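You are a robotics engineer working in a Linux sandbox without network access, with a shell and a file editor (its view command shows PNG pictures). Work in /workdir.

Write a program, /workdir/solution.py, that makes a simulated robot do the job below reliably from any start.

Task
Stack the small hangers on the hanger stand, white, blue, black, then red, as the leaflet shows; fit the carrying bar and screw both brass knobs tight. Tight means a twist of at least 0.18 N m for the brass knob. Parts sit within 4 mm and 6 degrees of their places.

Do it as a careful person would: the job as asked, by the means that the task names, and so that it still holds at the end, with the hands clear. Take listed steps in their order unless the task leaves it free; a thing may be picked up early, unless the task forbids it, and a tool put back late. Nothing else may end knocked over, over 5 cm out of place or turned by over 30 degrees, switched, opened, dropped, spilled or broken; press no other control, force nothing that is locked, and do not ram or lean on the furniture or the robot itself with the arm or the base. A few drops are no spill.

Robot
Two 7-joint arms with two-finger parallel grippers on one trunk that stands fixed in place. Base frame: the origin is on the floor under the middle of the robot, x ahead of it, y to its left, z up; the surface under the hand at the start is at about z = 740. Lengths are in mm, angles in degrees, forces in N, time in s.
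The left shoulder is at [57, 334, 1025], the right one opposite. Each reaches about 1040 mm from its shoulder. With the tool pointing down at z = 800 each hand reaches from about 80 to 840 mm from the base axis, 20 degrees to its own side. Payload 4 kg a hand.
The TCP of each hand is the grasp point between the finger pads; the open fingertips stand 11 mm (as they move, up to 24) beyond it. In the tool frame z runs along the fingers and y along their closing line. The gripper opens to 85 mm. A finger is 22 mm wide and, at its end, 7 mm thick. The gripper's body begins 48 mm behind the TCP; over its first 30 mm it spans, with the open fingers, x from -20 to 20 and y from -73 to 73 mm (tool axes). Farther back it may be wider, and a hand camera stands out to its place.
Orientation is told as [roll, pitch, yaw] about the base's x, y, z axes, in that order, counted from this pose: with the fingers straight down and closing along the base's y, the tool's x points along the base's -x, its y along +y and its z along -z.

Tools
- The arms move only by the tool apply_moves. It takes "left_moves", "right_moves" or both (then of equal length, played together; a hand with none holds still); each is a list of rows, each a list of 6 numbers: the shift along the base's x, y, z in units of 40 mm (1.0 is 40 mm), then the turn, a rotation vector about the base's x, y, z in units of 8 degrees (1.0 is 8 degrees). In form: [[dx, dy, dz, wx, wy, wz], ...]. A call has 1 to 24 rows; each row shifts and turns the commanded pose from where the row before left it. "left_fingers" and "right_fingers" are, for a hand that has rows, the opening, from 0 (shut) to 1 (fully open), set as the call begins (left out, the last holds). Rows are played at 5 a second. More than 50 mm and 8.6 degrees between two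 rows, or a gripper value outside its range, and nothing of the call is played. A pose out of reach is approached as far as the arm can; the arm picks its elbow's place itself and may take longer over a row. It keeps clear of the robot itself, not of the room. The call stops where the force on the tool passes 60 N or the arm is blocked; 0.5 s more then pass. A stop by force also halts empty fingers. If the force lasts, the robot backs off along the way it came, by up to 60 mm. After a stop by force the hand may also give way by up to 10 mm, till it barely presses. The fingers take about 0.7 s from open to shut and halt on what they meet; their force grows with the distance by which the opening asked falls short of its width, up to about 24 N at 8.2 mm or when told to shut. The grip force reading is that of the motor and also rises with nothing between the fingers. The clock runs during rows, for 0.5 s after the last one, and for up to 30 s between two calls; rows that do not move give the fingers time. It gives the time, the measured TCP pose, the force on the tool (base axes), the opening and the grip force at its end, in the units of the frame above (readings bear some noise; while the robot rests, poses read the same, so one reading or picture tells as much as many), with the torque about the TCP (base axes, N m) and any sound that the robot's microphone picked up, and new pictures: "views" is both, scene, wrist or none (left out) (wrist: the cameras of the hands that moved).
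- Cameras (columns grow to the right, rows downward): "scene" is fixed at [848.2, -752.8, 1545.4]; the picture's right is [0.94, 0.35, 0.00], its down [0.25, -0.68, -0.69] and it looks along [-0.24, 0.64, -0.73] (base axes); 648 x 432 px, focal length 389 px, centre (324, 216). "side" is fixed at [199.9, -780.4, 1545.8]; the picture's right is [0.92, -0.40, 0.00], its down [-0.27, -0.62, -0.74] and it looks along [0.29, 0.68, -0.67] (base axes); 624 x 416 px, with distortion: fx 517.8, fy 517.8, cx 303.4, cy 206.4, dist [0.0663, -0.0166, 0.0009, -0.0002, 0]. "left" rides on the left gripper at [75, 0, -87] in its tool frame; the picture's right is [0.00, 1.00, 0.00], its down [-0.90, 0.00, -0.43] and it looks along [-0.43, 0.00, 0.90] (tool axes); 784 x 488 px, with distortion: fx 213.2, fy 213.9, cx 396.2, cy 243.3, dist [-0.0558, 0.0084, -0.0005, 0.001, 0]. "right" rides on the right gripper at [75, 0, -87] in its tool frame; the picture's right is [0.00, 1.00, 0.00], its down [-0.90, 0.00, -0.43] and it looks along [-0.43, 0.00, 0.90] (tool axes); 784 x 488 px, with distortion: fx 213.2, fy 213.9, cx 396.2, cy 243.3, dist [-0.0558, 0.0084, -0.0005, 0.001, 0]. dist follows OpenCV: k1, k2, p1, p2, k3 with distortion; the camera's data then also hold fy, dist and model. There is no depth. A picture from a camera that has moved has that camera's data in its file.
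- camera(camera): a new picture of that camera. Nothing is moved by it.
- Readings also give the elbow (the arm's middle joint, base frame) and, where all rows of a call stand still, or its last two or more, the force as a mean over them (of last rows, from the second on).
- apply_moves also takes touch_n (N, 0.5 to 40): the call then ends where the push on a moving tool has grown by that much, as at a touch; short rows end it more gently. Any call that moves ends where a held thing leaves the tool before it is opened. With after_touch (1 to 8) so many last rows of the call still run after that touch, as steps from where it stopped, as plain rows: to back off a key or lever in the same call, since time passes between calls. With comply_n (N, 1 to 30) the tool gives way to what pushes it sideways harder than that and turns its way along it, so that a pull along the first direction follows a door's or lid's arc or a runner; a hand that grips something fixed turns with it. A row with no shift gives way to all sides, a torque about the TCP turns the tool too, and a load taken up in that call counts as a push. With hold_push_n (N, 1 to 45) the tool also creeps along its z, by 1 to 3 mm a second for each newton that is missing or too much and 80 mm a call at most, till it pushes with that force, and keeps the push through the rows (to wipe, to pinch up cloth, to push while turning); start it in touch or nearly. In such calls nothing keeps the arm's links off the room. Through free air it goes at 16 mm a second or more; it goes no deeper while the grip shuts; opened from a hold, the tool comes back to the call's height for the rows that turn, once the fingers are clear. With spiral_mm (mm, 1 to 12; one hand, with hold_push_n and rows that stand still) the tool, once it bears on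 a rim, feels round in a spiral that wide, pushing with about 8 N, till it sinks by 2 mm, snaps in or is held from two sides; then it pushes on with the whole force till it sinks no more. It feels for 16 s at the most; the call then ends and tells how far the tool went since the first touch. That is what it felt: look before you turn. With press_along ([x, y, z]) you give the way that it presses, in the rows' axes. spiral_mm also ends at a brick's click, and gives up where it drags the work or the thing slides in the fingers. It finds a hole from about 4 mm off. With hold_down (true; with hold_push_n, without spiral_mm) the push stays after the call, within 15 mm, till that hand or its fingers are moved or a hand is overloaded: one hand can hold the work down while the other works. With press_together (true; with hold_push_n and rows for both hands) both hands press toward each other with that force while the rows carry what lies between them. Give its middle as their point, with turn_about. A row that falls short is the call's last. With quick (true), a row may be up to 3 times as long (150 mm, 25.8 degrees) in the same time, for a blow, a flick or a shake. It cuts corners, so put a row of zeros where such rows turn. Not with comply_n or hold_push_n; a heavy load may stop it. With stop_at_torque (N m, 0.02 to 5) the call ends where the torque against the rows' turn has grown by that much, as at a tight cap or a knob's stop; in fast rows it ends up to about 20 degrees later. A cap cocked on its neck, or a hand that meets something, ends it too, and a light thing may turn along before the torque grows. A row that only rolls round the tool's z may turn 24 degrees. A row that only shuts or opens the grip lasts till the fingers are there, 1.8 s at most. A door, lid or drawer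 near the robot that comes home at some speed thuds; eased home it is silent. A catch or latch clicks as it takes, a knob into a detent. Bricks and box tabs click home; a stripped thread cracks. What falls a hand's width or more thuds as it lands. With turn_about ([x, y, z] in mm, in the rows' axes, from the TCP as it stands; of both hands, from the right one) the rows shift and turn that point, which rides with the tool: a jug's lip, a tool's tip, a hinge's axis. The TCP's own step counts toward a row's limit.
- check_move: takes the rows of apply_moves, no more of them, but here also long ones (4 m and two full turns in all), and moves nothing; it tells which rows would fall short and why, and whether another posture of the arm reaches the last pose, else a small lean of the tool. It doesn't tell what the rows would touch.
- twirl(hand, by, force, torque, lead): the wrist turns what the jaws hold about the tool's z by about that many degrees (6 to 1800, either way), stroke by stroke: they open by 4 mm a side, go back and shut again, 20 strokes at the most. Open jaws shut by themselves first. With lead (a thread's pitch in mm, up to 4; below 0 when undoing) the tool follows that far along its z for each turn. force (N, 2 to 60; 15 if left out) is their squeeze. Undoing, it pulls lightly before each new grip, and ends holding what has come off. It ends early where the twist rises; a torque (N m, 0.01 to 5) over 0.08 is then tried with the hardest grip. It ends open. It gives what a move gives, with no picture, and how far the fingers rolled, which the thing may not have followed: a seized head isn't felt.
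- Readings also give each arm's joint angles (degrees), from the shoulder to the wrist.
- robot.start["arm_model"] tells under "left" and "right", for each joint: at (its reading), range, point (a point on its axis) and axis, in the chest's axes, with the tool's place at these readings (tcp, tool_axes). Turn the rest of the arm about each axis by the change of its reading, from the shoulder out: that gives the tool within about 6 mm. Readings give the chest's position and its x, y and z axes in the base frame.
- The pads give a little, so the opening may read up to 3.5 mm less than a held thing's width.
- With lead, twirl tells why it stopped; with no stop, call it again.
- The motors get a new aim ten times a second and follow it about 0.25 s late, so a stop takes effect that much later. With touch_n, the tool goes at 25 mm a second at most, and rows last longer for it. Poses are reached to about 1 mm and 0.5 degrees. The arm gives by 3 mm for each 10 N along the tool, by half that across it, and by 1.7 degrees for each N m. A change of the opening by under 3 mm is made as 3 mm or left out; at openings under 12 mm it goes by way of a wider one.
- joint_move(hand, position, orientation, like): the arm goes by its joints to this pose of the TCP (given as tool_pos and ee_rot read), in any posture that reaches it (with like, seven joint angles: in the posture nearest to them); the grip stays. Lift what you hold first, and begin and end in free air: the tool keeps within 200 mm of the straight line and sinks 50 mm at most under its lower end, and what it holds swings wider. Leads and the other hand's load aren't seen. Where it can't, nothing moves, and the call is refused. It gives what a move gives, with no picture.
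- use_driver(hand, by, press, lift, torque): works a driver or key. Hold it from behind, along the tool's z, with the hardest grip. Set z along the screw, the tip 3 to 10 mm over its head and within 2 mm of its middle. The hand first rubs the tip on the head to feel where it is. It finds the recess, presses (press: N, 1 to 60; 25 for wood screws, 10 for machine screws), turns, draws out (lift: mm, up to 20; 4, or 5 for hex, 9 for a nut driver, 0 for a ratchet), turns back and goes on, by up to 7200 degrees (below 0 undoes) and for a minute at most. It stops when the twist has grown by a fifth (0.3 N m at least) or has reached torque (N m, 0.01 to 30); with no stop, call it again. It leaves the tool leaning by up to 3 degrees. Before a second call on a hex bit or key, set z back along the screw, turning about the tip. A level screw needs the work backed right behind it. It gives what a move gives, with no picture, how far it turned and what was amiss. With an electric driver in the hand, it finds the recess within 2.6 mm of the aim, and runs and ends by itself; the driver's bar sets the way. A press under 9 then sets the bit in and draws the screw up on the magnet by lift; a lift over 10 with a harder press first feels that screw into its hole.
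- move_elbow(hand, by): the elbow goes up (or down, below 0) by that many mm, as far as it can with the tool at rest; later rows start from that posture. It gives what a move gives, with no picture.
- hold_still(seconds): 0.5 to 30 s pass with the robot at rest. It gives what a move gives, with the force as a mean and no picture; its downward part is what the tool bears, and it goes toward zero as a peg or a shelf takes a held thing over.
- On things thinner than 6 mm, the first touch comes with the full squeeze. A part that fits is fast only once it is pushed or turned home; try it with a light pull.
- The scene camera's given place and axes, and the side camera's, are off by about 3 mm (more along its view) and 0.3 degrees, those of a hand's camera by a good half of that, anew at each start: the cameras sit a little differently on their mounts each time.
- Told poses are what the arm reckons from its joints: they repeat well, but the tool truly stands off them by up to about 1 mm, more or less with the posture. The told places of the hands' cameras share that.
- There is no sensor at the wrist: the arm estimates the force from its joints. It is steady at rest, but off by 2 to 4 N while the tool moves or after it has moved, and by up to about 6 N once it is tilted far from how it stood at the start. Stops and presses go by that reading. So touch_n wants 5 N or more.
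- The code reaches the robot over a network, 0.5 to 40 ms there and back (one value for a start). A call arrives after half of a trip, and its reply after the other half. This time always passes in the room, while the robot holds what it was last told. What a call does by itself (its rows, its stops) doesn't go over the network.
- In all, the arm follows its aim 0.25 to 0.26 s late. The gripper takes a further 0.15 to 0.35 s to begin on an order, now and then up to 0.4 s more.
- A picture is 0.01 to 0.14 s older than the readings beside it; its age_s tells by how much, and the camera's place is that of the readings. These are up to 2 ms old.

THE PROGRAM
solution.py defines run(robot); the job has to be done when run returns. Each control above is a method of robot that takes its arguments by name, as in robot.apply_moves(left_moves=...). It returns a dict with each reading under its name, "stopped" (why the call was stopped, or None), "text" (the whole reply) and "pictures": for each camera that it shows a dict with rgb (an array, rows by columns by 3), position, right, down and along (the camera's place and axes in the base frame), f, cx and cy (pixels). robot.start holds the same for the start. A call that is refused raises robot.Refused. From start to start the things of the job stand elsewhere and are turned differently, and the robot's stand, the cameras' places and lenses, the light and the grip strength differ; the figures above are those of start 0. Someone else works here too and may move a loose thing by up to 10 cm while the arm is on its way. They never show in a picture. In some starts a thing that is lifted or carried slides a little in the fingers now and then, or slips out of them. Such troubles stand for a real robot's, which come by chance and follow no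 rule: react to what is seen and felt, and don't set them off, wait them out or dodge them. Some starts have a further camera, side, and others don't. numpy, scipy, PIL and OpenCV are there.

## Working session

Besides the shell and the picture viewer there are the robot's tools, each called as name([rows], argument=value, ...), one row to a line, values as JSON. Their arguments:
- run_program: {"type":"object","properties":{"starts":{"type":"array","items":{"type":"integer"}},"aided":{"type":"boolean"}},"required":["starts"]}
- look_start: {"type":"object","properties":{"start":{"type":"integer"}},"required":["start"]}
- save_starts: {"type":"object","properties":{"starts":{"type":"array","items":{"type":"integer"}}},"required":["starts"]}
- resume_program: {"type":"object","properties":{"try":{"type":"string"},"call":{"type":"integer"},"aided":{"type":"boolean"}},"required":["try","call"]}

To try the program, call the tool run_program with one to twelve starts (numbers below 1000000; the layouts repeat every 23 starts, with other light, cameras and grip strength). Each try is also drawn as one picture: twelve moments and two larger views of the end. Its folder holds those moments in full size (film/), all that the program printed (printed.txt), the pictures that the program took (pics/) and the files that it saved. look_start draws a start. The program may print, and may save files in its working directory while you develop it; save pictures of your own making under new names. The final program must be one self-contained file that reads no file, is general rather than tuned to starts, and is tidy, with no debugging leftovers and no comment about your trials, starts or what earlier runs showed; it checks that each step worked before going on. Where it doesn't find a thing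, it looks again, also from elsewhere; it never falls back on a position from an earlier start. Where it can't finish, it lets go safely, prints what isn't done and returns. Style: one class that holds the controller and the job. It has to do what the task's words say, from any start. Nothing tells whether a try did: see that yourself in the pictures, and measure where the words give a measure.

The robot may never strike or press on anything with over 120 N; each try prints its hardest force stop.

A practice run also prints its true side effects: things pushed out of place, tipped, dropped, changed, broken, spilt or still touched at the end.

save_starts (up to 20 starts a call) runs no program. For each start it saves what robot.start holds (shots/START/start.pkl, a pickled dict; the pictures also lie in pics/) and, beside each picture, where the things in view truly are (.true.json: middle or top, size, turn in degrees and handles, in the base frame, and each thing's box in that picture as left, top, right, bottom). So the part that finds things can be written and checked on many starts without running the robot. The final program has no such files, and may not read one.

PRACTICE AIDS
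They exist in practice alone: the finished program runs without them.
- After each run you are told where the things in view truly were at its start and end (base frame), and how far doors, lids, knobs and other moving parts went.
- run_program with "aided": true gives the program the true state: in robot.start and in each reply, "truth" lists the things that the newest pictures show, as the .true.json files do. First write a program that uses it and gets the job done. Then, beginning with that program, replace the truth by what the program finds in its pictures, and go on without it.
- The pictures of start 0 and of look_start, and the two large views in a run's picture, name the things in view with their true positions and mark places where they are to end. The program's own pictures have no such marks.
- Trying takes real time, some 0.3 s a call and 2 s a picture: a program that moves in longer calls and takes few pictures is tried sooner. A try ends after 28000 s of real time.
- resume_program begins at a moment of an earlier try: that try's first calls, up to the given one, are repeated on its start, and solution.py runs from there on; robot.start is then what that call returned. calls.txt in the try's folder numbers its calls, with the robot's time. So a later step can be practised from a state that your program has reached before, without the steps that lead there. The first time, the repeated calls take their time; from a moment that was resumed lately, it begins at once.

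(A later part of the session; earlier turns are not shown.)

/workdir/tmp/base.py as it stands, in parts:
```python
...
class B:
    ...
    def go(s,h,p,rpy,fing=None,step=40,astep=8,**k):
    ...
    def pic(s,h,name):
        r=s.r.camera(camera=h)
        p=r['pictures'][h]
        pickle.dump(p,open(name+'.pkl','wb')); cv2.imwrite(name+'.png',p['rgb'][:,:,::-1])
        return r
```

run_program(starts=[0], aided=true)

```text
start 0: the program ran to its end; ended at 28 s after 22 calls; force stops 0; side effects: none; picture: runs/003_start0/film.png
truly, at the start (base frame, mm): hanger stand middle [556.0, 94.0, 800.0], turned -168.0 degrees; small hanger middle [435.0, -263.0, 745.0], turned -65.0 degrees; small hanger middle [751.0, 359.0, 745.0], turned -90.0 degrees; small hanger middle [522.0, 364.0, 745.0], turned -87.0 degrees; small hanger middle [696.0, -328.0, 745.0], turned -97.0 degrees; carrying bar middle [790.0, -24.0, 746.0], turned -90.0 degrees; brass knob middle [362.0, 210.0, 751.0], turned -121.0 degrees; brass knob middle [512.0, -52.0, 751.0], turned 39.0 degrees
truly, at the end (base frame, mm): hanger stand middle [556.0, 94.0, 800.0], turned -168.0 degrees; small hanger middle [435.0, -263.0, 745.0], turned -65.0 degrees; small hanger middle [751.0, 359.0, 745.0], turned -90.0 degrees; small hanger middle [522.0, 364.0, 745.0], turned -87.0 degrees; small hanger middle [696.0, -328.0, 745.0], turned -97.0 degrees; carrying bar middle [790.0, -24.0, 746.0], turned -90.0 degrees; brass knob middle [362.0, 210.0, 751.0], turned -121.0 degrees; brass knob middle [512.0, -52.0, 751.0], turned 39.0 degrees
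': 'brass knob', 'centre': [512.0, -52.0, 751.0], 'size': [28.0, 28.0, 23.0], 'yaw': 39.0, 'tilt': 0, 'foot_top_z': [740.0, 763.0]}]
left -> [ 450  450 1079] [0, 0, 0] got [450.3, 449.2, 1078.8] [0.0, -0.1, 0.0] F [0.1, -0.4, -0.1] gap 85.3 0.0 q [-63.3, 30.2, -76.5, 83.6, 29.3, 88.8, 168.2] t 2.1
right -> [760 -30 950] [0, -35, 0] got [760.3, -30.2, 950.0] [0.1, -34.7, -0.1] F [-1.3, 0.2, 1.8] gap 85.3 0.0 q [17.7, 50.0, -27.0, 62.1, 51.8, 49.6, 122.0] t 4.2
taken
dict_keys(['stopped', 'text', 'taken', 'truth', 'pictures'])
right -> [840 -30 960] [0, -35, 0] got [840.0, -29.6, 959.6] [-0.3, -35.1, 0.2] F [-1.2, -0.5, 2.3] gap 85.3 0.0 q [18.9, 61.4, -29.2, 35.8, 48.6, 59.0, 137.4] t 5.6
right -> [760 -30 950] [0, 0, 0] got [805.8, -31.1, 955.1] [-0.1, -21.1, 0.1] F [0.8, 0.1, 0.6] gap 85.3 0.1 q [24.7, 72.3, -32.9, 2.4, 41.6, 86.7, 155.0] t 7.1
right -> [790 -24 830] [0, 0, 0] got [802.5, -30.6, 944.7] [0.5, -19.8, -0.1] F [1.1, -0.5, 0.6] gap 85.3 0.1 q [24.0, 72.2, -33.3, 4.5, 41.0, 86.0, 154.2] t 7.8
right -> [ 700 -100  950] [0, 0, 0] got [699.7, -100.5, 949.6] [-0.2, 0.0, 0.0] F [0.6, 0.8, -0.6] gap 85.3 0.1 q [13.6, 63.7, -37.6, 23.0, 33.7, 97.6, 152.5] t 10.0
right -> [512 -52 900] [0, 0, 0] got [512.8, -52.2, 900.2] [-0.2, 0.0, 0.0] F [0.0, -0.2, 0.6] gap 85.3 0.1 q [10.8, 43.2, -38.0, 80.0, 27.5, 66.3, 127.6] t 12.5
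right -> [512 -52 800] [0, 0, 0] got [511.3, -51.6, 799.5] [0.3, 0.1, 0.0] F [-0.5, -0.1, 1.1] gap 85.3 0.0 q [12.2, 50.6, -34.2, 86.4, 32.5, 53.1, 123.6] t 13.7
right -> [ 480 -263  900] [0, 0, 0] got [480.6, -264.0, 900.9] [0.1, 0.0, 0.0] F [-0.4, -1.0, 0.4] gap 85.3 0.0 q [-20.7, 32.4, -43.7, 102.0, 26.3, 56.3, 146.5] t 15.4
right -> [ 480 -263  830] [0, 0, 25] got [479.9, -261.7, 829.4] [0.1, 0.0, 25.3] F [-0.4, -0.4, 0.6] gap 85.3 0.0 q [-20.4, 41.1, -44.9, 106.9, 38.3, 48.3, 161.1] t 16.7
right -> [556 -50 950] [0, 0, 0] got [555.3, -51.8, 949.7] [-0.3, 0.1, 0.1] F [1.0, 0.0, 0.2] gap 85.3 0.2 q [10.8, 45.4, -39.7, 65.9, 27.9, 78.1, 132.5] t 19.4
right -> [556  94 920] [0, 0, 90] got [556.7, 57.2, 926.7] [0.0, -1.4, 65.1] F [-0.2, 0.6, 0.3] gap 85.3 0.1 q [19.4, 83.2, -121.3, 52.3, 104.8, 117.3, 175.3] t 23.7
right -> [440  85 900] [0, 0, 90] got [459.2, 78.9, 903.3] [-0.2, -0.4, 85.2] F [0.7, -0.3, 0.2] gap 85.3 0.0 q [18.2, 81.7, -109.9, 70.2, 88.9, 111.1, 175.1] t 25.1
right -> [440  85 900] [0, 0, 0] got [439.8, 85.0, 899.4] [0.1, 0.0, 0.0] F [-0.2, 0.7, 0.5] gap 85.3 0.0 q [16.7, 69.7, -88.6, 72.2, 70.2, 94.8, 90.5] t 27.9
```

```bash
cd /workdir; ls -R runs/003_start0 | head -80; cat runs/003_start0/calls.txt | cut -c1-200; ls runs
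```

```text
runs/003_start0:
bar.pkl
bar.png
calls.txt
film
film.png
knob.pkl
knob.png
leaf1.pkl
leaf1.png
leaf2.pkl
leaf2.png
pics
printed.txt
solution.py
stand.pkl
stand.png
stand2.pkl
stand2.png
stand3.pkl
stand3.png
white.pkl
white.png

runs/003_start0/film:
00_0s.png
01_0s.png
02_6s.png
03_6s.png
04_13s.png
05_13s.png
06_19s.png
07_19s.png
08_25s.png
09_25s.png
10_28s.png
11_28s.png

runs/003_start0/pics:
000_left.json
000_left.png
000_right.json
000_right.png
000_scene.json
000_scene.png
000_side.json
000_side.png
003_right.json
003_right.png
006_right.json
006_right.png
009_right.json
009_right.png
014_right.json
014_right.png
017_right.json
017_right.png
021_right.json
021_right.png
024_right.json
024_right.png
026_right.json
026_right.png
1 2.1 s apply_moves
2 4.2 s apply_moves
3 4.2 s camera
4 5.6 s apply_moves
5 5.6 s camera
6 7.1 s apply_moves
7 7.8 s apply_moves
8 7.9 s camera
9 10.0 s apply_moves
10 12.5 s apply_moves
11 13.7 s apply_moves
12 13.7 s camera
13 15.4 s apply_moves
14 16.7 s apply_moves
15 16.7 s camera
16 19.4 s apply_moves
17 23.7 s apply_moves
18 23.8 s camera
19 25.1 s apply_moves
20 25.1 s camera
21 27.9 s apply_moves
22 27.9 s camera
003_start0
```

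View /workdir/runs/003_start0/film.png

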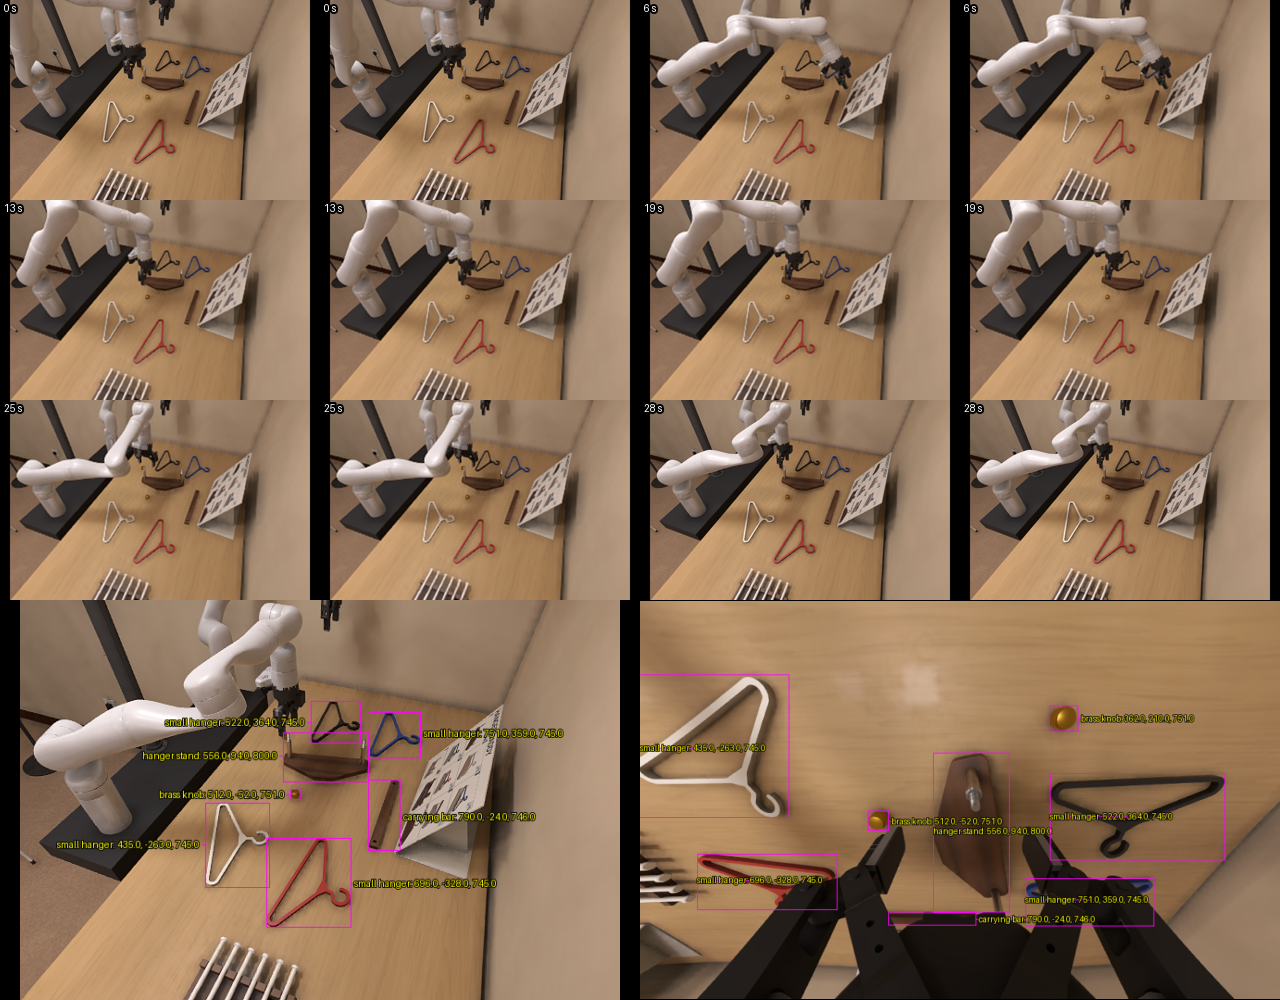

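```bash
cd /workdir/runs/003_start0; python3 -c "
import cv2,numpy as np
a=cv2.imread('leaf2.png');b=cv2.imread('leaf1.png')
cv2.imwrite('../../tmp/a.png',cv2.resize(cv2.rotate(a,cv2.ROTATE_180),None,fx=2,fy=2,interpolation=cv2.INTER_CUBIC))
cv2.imwrite('../../tmp/b.png',np.vstack([np.hstack([cv2.imread(x+'.png') for x in r]) for r in (('knob','white'),('stand','stand2'))]))
"
```

```text
(no output)
```

View /workdir/tmp/a.png

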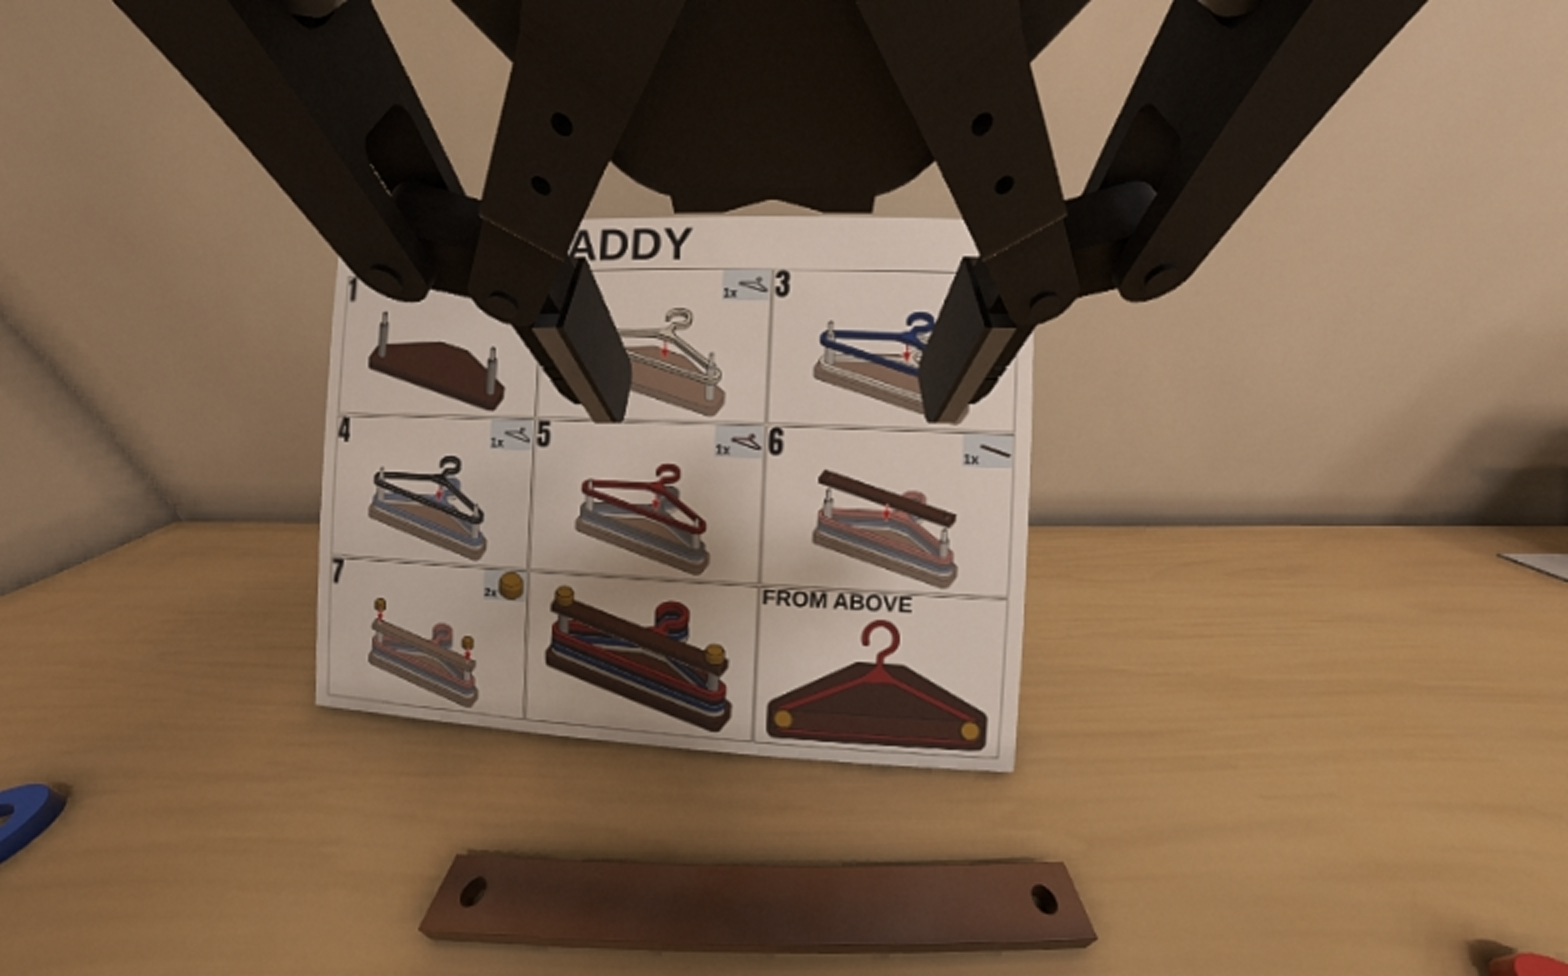

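View /workdir/tmp/b.png

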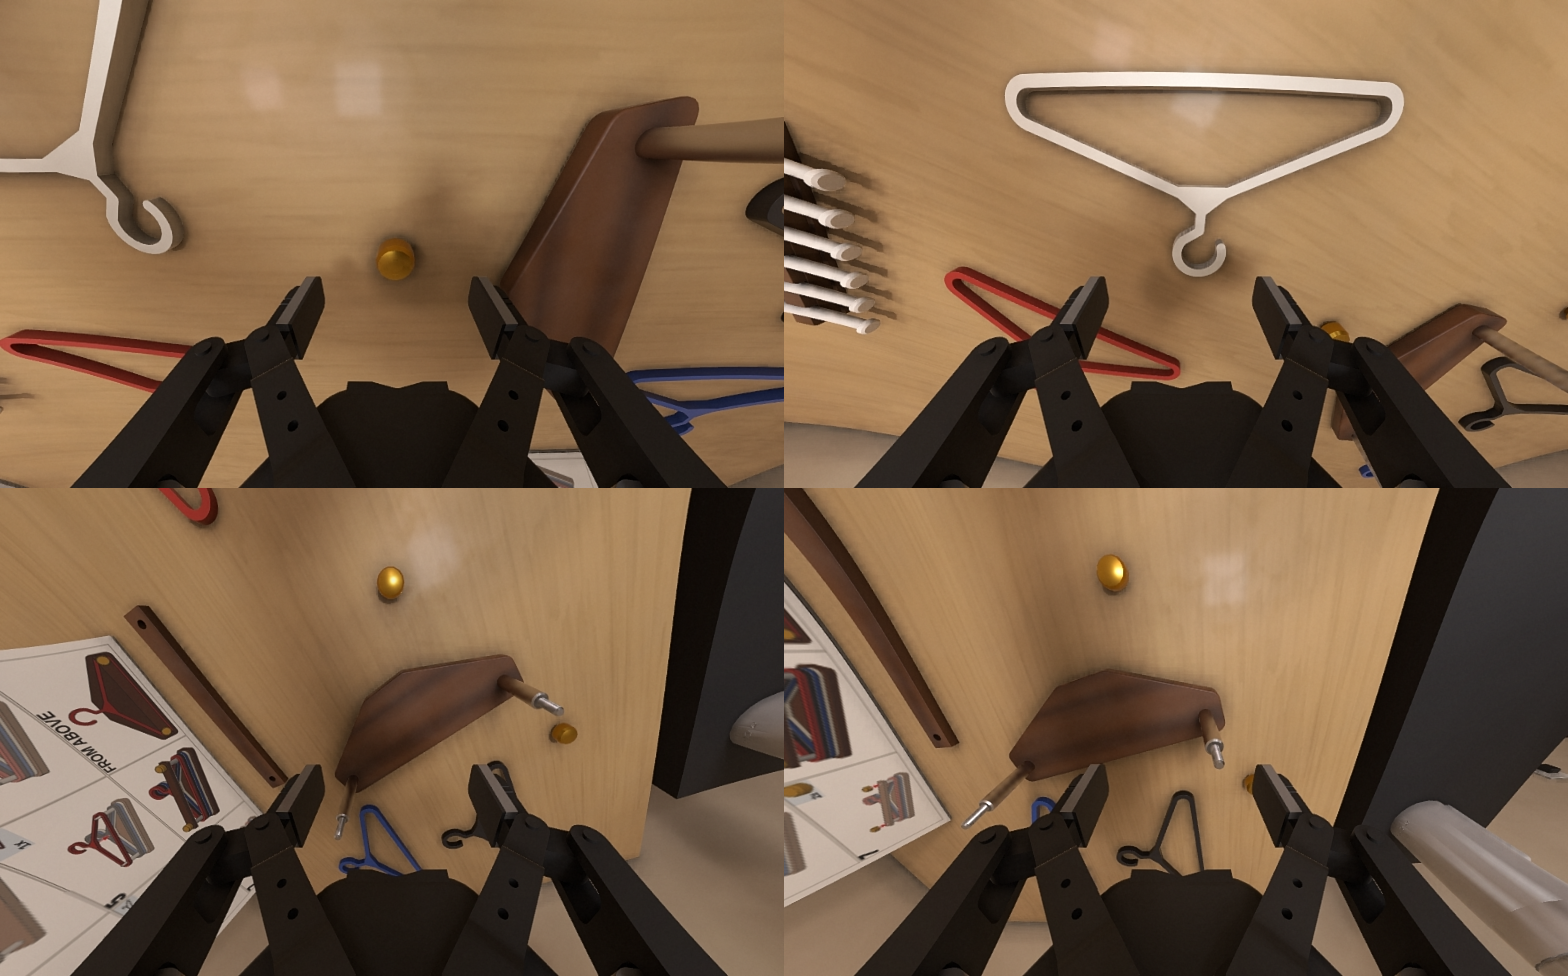

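```bash
cd /workdir; cat tmp/base.py > solution.py; cat >> solution.py <<'E'
def run(robot):
    b=B(robot)
    b.go('left',[400,500,1079],[0,0,0])
    # side view of the near post (approx 433,100)
    b.go('right',[400,-50,980],[0,0,0])
    b.go('right',[400,97,920],[0,-30,0])
    b.pic('right','p0')
    b.go('right',[430,97,890],[0,-45,0])
    b.pic('right','p1')
    b.go('right',[470,97,900],[0,-20,0])
    b.pic('right','p2')
    b.go('right',[500,97,900],[0,0,0])
    b.pic('right','p3')
    b.go('right',[556,94,930],[0,10,-78])
    b.pic('right','s0')
    b.go('right',[540,40,900],[0,0,-78])
    b.pic('right','s1')
    b.go('right',[556,60,900],[0,0,-168])
    b.pic('right','s2')
    b.go('right',[512,-52,900],[0,0,0])
    b.go('right',[560,-52,800],[0,-30,0])
    b.pic('right','k0')
    b.go('right',[580,-52,790],[0,0,0])
    b.pic('right','k1')
    b.go('right',[480,-240,850],[0,0,25])
    b.go('right',[480,-240,790],[0,0,25])
    b.pic('right','w0')
    b.go('right',[520,-225,790],[0,0,25])
    b.pic('right','w1')
    b.go('right',[400,-170,790],[0,0,25])
    b.pic('right','w2')
    b.go('right',[435,-263,820],[0,0,-65])
    b.pic('right','w3')
    b.go('right',[435,-263,820],[0,0,-155])
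    b.pic('right','w4')
    b.go('right',[600,-200,860],[0,0,0])
    b.go('right',[820,-140,800],[0,-25,0])
    b.pic('right','b0')
    b.go('right',[820,-40,820],[0,-30,0])
    b.pic('right','b1')
E
cat > tmp/kin.py <<'E'
import pickle,numpy as np
for s in (0,1,7,12):
    d=pickle.load(open(f'shots/{s}/start.pkl','rb'))
    for h in('left','right'):
        m=d['arm_model'][h]; P=np.array(m['point'])
        print(s,h,d['chest position'],P[1],np.round([np.linalg.norm(P[3]-P[1]),np.linalg.norm(P[5]-P[3]),np.linalg.norm(m['tcp']-P[5])],1),m['range'][3])
E
python3 tmp/kin.py
```

```text
0 left [0.0, -0.1, 1024.8] [ 57.  334.4   0. ] [420.8 314.5 309.5] [2.0, 145.0]
0 right [0.0, -0.1, 1024.8] [  59.4 -335.3    0. ] [420.8 314.4 309.5] [2.0, 145.0]
1 left [0.1, -0.1, 1024.6] [ 60.4 335.4   0. ] [420.7 314.4 309.5] [2.0, 145.0]
1 right [0.1, -0.1, 1024.6] [  59.  -335.3    0. ] [420.8 314.4 309.5] [2.0, 145.0]
7 left [-0.1, -0.1, 1024.9] [ 57.1 334.5   0. ] [420.9 314.4 309.5] [2.0, 145.0]
7 right [-0.1, -0.1, 1024.9] [  59.6 -335.4    0. ] [420.8 314.4 309.5] [2.0, 145.0]
12 left [-0.0, -0.2, 1024.6] [ 56.8 334.3   0. ] [420.8 314.4 309.5] [2.0, 145.0]
12 right [-0.0, -0.2, 1024.6] [  59.4 -335.3    0. ] [420.8 314.4 309.5] [2.0, 145.0]
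```

run_program(starts=[0], aided=true)

```text
start 0: the program ran to its end; ended at 43 s after 37 calls; force stops 0; side effects: none; picture: runs/004_start0/film.png
truly, at the start (base frame, mm): hanger stand middle [556.0, 94.0, 800.0], turned -168.0 degrees; small hanger middle [435.0, -263.0, 745.0], turned -65.0 degrees; small hanger middle [751.0, 359.0, 745.0], turned -90.0 degrees; small hanger middle [522.0, 364.0, 745.0], turned -87.0 degrees; small hanger middle [696.0, -328.0, 745.0], turned -97.0 degrees; carrying bar middle [790.0, -24.0, 746.0], turned -90.0 degrees; brass knob middle [362.0, 210.0, 751.0], turned -121.0 degrees; brass knob middle [512.0, -52.0, 751.0], turned 39.0 degrees
truly, at the end (base frame, mm): hanger stand middle [556.0, 94.0, 800.0], turned -168.0 degrees; small hanger middle [435.0, -263.0, 745.0], turned -65.0 degrees; small hanger middle [751.0, 359.0, 745.0], turned -90.0 degrees; small hanger middle [522.0, 364.0, 745.0], turned -87.0 degrees; small hanger middle [696.0, -328.0, 745.0], turned -97.0 degrees; carrying bar middle [790.0, -24.0, 746.0], turned -90.0 degrees; brass knob middle [362.0, 210.0, 751.0], turned -121.0 degrees; brass knob middle [512.0, -52.0, 751.0], turned 39.0 degrees; leaflet middle [958.0, 42.0, 873.0], turned -95.0 degrees

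right -> [556  94 930] [0, 10, -78] got [555.4, 93.9, 929.0] [0.0, 10.3, -77.8] F [-0.5, 0.3, -0.5] gap 85.3 0.1 q [25.0, 52.6, -29.5, 51.6, 14.7, 74.6, 56.1] t 11.2
right -> [540  40 900] [0, 0, -78] got [541.0, 40.2, 901.3] [0.3, 0.1, -78.1] F [0.2, -0.2, -0.1] gap 85.3 0.0 q [26.5, 49.6, -25.0, 61.1, 19.8, 72.9, 52.6] t 12.3
right -> [556  60 900] [0, 0, -168] got [555.0, 59.8, 899.9] [-0.4, -0.1, -167.8] F [-0.3, -1.0, 0.2] gap 85.3 0.1 q [36.0, 51.0, -4.6, 54.0, 3.3, 75.0, -27.6] t 15.3
right -> [512 -52 900] [0, 0, 0] got [512.5, -52.4, 899.3] [0.3, -0.2, 0.1] F [0.7, 0.2, 0.3] gap 85.3 0.1 q [6.5, 45.7, -46.7, 80.5, 34.0, 67.9, 123.1] t 20.0
right -> [560 -52 800] [0, -30, 0] got [560.8, -51.8, 800.8] [-0.1, -30.0, -0.3] F [0.3, 0.2, 2.7] gap 85.3 0.0 q [35.4, 42.2, -5.0, 106.5, 73.1, 22.6, 74.3] t 21.6
right -> [580 -52 790] [0, 0, 0] got [579.6, -51.7, 789.8] [0.1, 0.2, -0.1] F [-0.8, -0.7, 1.3] gap 85.3 0.2 q [8.7, 59.8, -41.4, 71.8, 39.8, 62.7, 126.3] t 23.3
right -> [ 480 -240  850] [0, 0, 25] got [480.9, -240.0, 849.9] [-0.1, 0.0, 25.1] F [0.0, 0.1, 1.1] gap 85.3 0.1 q [-22.0, 42.9, -53.8, 104.7, 42.3, 55.0, 154.5] t 25.8
right -> [ 480 -240  790] [0, 0, 25] got [479.4, -240.5, 790.1] [-0.1, 0.0, 25.1] F [0.5, -0.5, 0.7] gap 85.3 0.0 q [-18.6, 48.0, -47.9, 107.9, 49.0, 47.2, 149.2] t 27.4
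right -> [ 520 -225  790] [0, 0, 25] got [519.3, -224.4, 789.0] [0.4, 0.1, 25.1] F [-0.3, 0.2, -0.3] gap 85.3 0.1 q [-16.2, 51.9, -48.2, 99.1, 47.6, 51.9, 152.6] t 28.4
right -> [ 400 -170  790] [0, 0, 25] got [400.6, -170.9, 790.6] [-0.4, -0.2, 25.1] F [0.2, -0.5, 0.4] gap 85.3 0.1 q [-6.6, 43.0, -46.6, 118.2, 50.2, 40.8, 131.8] t 29.8
right -> [ 435 -263  820] [0, 0, -65] got [436.3, -262.8, 819.6] [0.1, 0.0, -65.4] F [-0.6, 0.6, -0.5] gap 85.3 0.1 q [-10.5, 33.1, -28.4, 116.0, 25.7, 36.8, 79.7] t 32.7
right -> [ 435 -263  820] [0, 0, -155] got [434.9, -263.4, 819.6] [0.1, -0.2, -155.2] F [0.3, 0.5, 0.3] gap 85.3 0.1 q [7.5, 29.7, -3.4, 116.8, 3.3, 33.8, 11.6] t 35.7
right -> [ 600 -200  860] [0, 0, 0] got [600.4, -199.2, 858.8] [0.0, 0.2, 0.3] F [-0.3, 0.2, 0.7] gap 85.3 0.2 q [-8.8, 51.4, -44.6, 76.8, 36.6, 66.6, 141.0] t 40.2
right -> [ 820 -140  800] [0, -25, 0] got [820.3, -139.7, 800.5] [0.1, -25.0, 0.1] F [0.9, -0.6, 0.8] gap 85.3 0.1 q [4.6, 67.1, -34.1, 52.0, 51.2, 48.7, 137.9] t 42.1
right -> [820 -40 820] [0, -30, 0] got [819.9, -40.1, 819.2] [0.1, -30.2, -0.1] F [0.9, 0.3, 2.1] gap 85.3 0.1 q [15.8, 67.7, -29.8, 47.1, 53.6, 49.0, 128.7] t 43.4
```

```bash
cd /workdir/runs/004_start0; python3 -c "
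import cv2,numpy as np
cv2.imwrite('../../tmp/a.png',np.vstack([np.hstack([cv2.imread(x+'.png') for x in r]) for r in (('p0','p1'),('p2','p3'),('s0','s1'))]))
cv2.imwrite('../../tmp/b.png',np.vstack([np.hstack([cv2.imread(x+'.png') for x in r]) for r in (('k0','k1'),('w1','w3'),('b0','b1'))]))
"; head -c 600 printed.txt; grep -o "{'name': 'leaflet'[^}]*}" ../003_start0/printed.txt | head -1
```

```text
left -> [ 400  500 1079] [0, 0, 0] got [399.5, 500.3, 1079.5] [-0.2, -0.2, 0.0] F [0.5, -0.6, -0.9] gap 85.3 0.1 q [-79.7, 34.5, -90.8, 88.3, 34.4, 91.6, 170.0] t 1.8
right -> [400 -50 980] [0, 0, 0] got [399.6, -49.8, 980.0] [-0.1, -0.1, 0.0] F [1.2, 0.0, 0.6] gap 85.3 0.1 q [9.3, 28.1, -45.7, 91.5, 21.3, 69.4, 120.8] t 3.4
right -> [400  97 920] [0, -30, 0] got [400.6, 96.6, 920.2] [-0.1, -29.6, 0.0] F [0.5, 0.4, 0.4] gap 85.3 0.0 q [47.8, 34.8, -28.3, 96.0, 55.7, 56.3, 75.5] t 4.8
right -> [430  97 890] [0, -45, 0] got [429.9, 96.6, 890.0] [0.2, -45.3, -0.3] F [0.3, -0.2, 1.7] gap 85.3 0.1 
```

View /workdir/tmp/a.png

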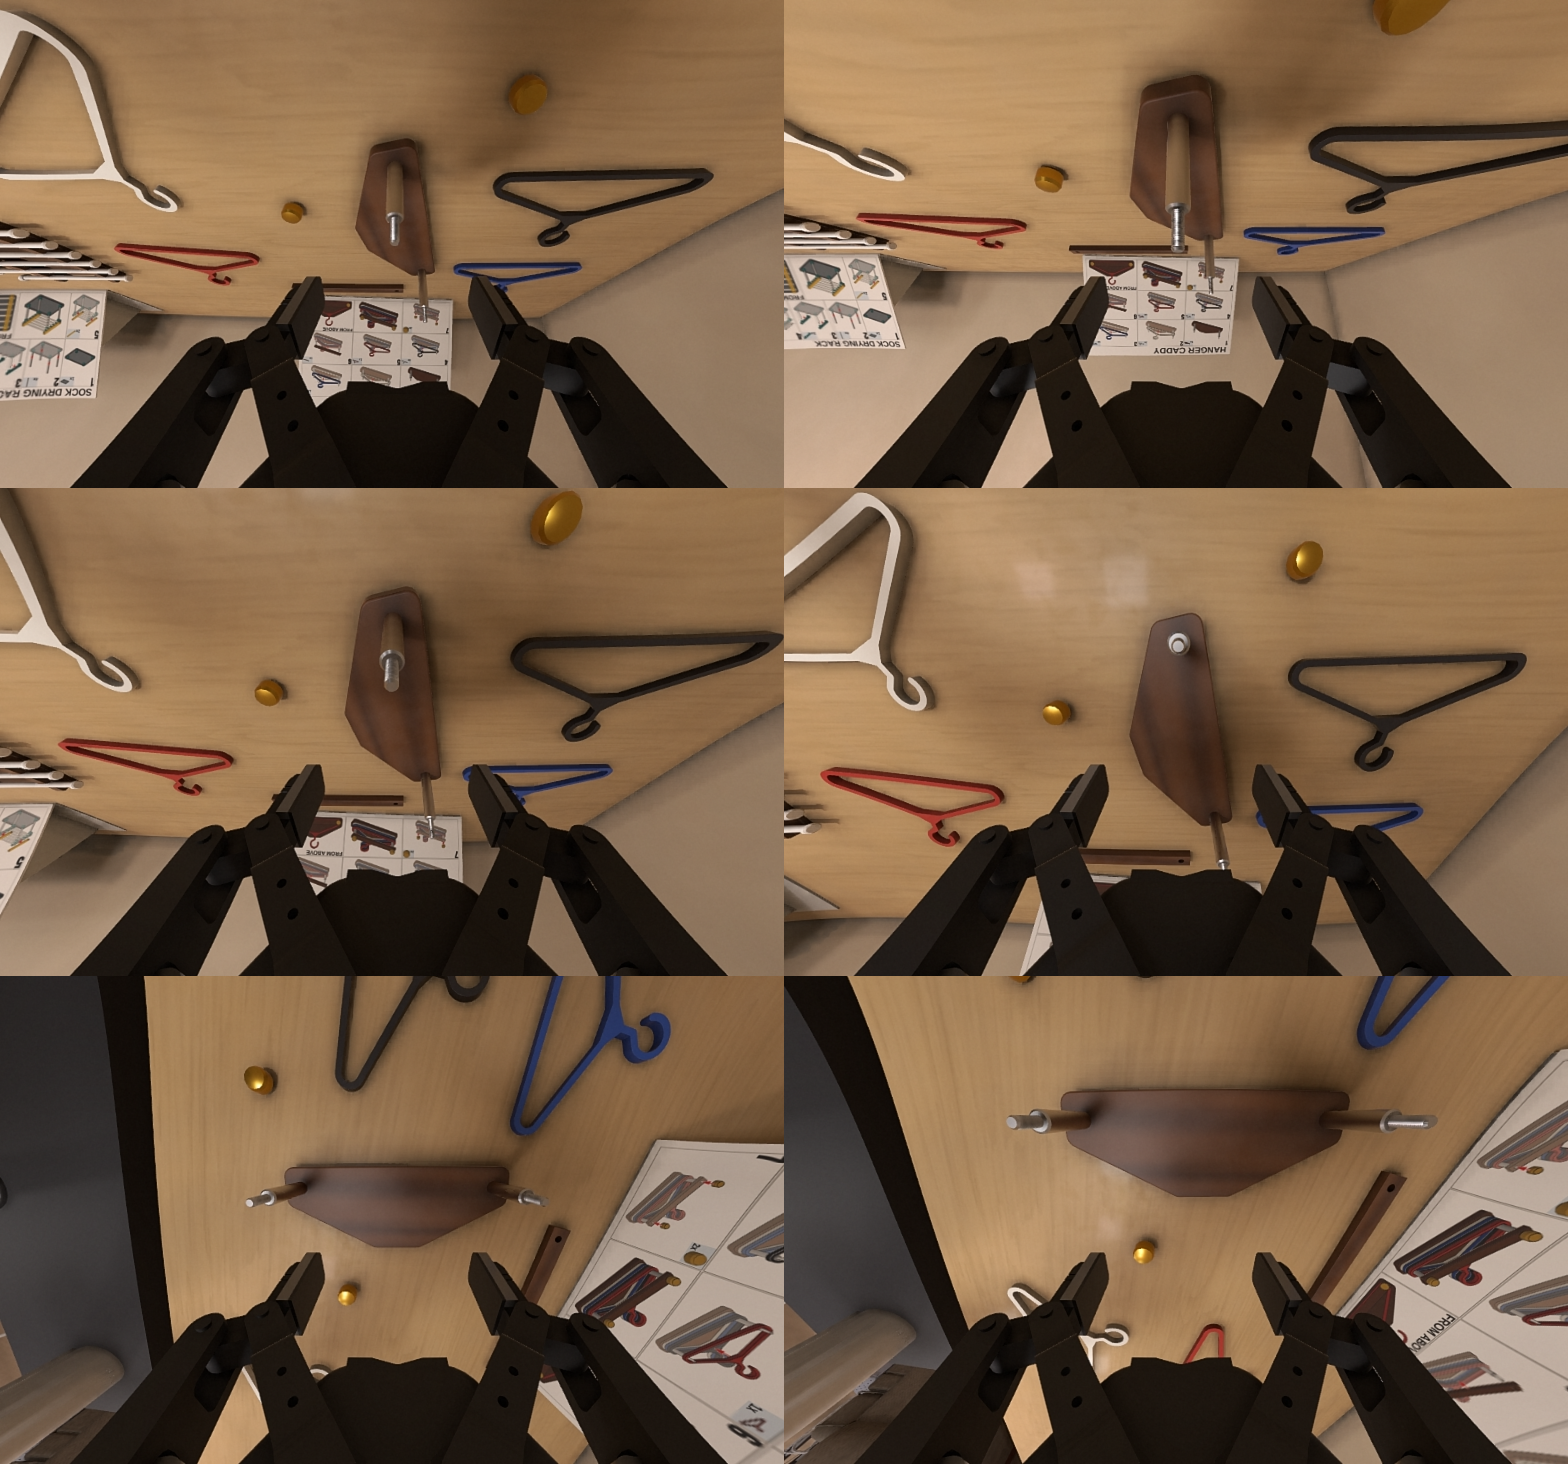

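View /workdir/tmp/b.png

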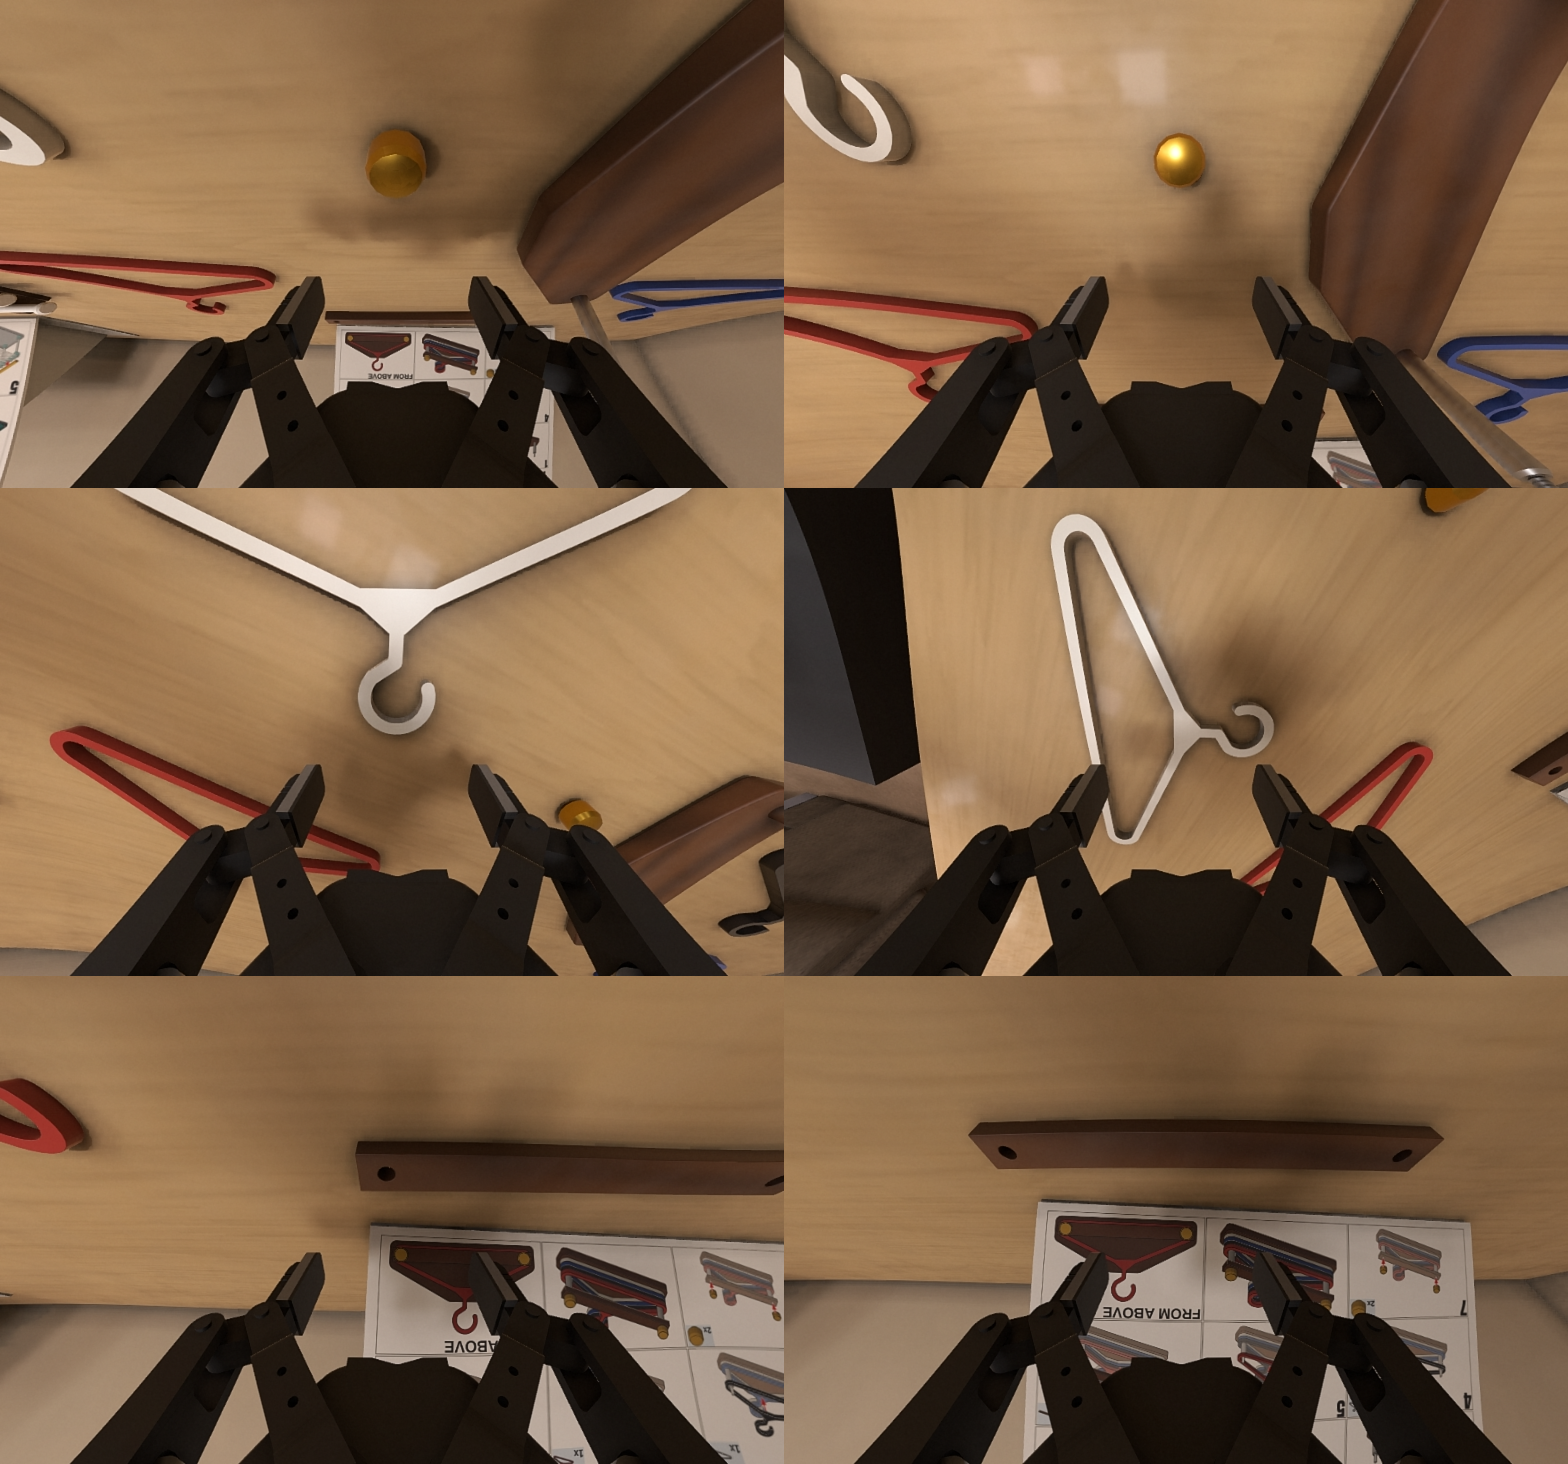

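```bash
cd /workdir; cat > tmp/vis.py <<'E'
import numpy as np, cv2, pickle
def project(p,X):
    X=np.asarray(X,float); d=X-p['position']
    x,y,z=d@p['right'],d@p['down'],d@p['along']
    z=np.where(z<1,np.nan,z); x=x/z;y=y/z
    k1,k2,p1,p2,k3=p.get('dist',[0]*5)
    r2=x*x+y*y; k=1+r2*(k1+r2*(k2+r2*k3))
    xd=x*k+2*p1*x*y+p2*(r2+2*x*x); yd=y*k+p1*(r2+2*y*y)+2*p2*x*y
    return np.stack([p['f']*xd+p['cx'],p.get('fy',p['f'])*yd+p['cy']],-1)
def plane(p,o,u,v,ur,vr,res,grid=10):
    us=np.arange(ur[0],ur[1],res); vs=np.arange(vr[1],vr[0],-res)
    U,V=np.meshgrid(us,vs)
    X=np.array(o)+U[...,None]*np.array(u)+V[...,None]*np.array(v)
    uv=np.nan_to_num(project(p,X),nan=-9).astype('f4')
    im=cv2.remap(p['rgb'][:,:,::-1].copy(),uv[...,0],uv[...,1],cv2.INTER_CUBIC)
    if grid:
        for a in np.arange(np.ceil(ur[0]/grid)*grid,ur[1],grid):
            for b in np.arange(np.ceil(vr[0]/grid)*grid,vr[1],grid):
                cv2.circle(im,(int(round((a-ur[0])/res)),int(round((vr[1]-b)/res))),1,(0,255,0) if a and b else (255,0,255),-1)
    return im
def frame(yaw):
    a=np.radians(yaw); return [np.cos(a),np.sin(a),0],[-np.sin(a),np.cos(a),0]
def L(f): return pickle.load(open(f,'rb'))
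E
cat > tmp/m1.py <<'E'
from vis import *
u,v=frame(-65)
a=plane(L('../runs/003_start0/white.pkl'),[435,-263,750],u,v,(-150,150),(-85,85),.2)
u,v=frame(-168)
b=plane(L('../runs/004_start0/s1.pkl'),[556,94,758],u,v,(-150,150),(-65,65),.2)
cv2.imwrite('a.png',np.vstack([a,b]))
p=L('../runs/004_start0/p1.pkl'); print(p['position'])
o=np.array([556,94,740])+122*np.array(u)-30*np.array(v); print(o)
a=plane(p,o,[0,-1,0],[0,0,1],(-25,25),(0,135),.125,5)
p=L('../runs/004_start0/p0.pkl')
b=plane(p,o,[0,-1,0],[0,0,1],(-25,25),(0,135),.125,5)
p=L('../runs/004_start0/k0.pkl')
c=plane(p,[512,-52,740],[0,-1,0],[0,0,1],(-25,25),(-20,47.5),.125,5)
p=L('../runs/004_start0/k1.pkl')
d=plane(p,[512,-52,757],[0,-1,0],[1,0,0],(-25,25),(-30,37.5),.125,5)
p=L('../runs/004_start0/b0.pkl')
e=plane(p,[790,-24-122,753],[1,0,0],[0,1,0],(-25,25),(-30,37.5),.125,5)
p=L('../runs/004_start0/p3.pkl')
f=plane(p,o+[0,0,100],[0,-1,0],[1,0,0],(-25,25),(-30,37.5),.125,5)
cv2.imwrite('b.png',np.hstack([a,b,np.vstack([c,d]),np.vstack([e,f])]))
E
cd tmp; python3 m1.py
```

```text
[315.   96.5 898.3]
[430.42864199  97.97920174 740.        ]
```

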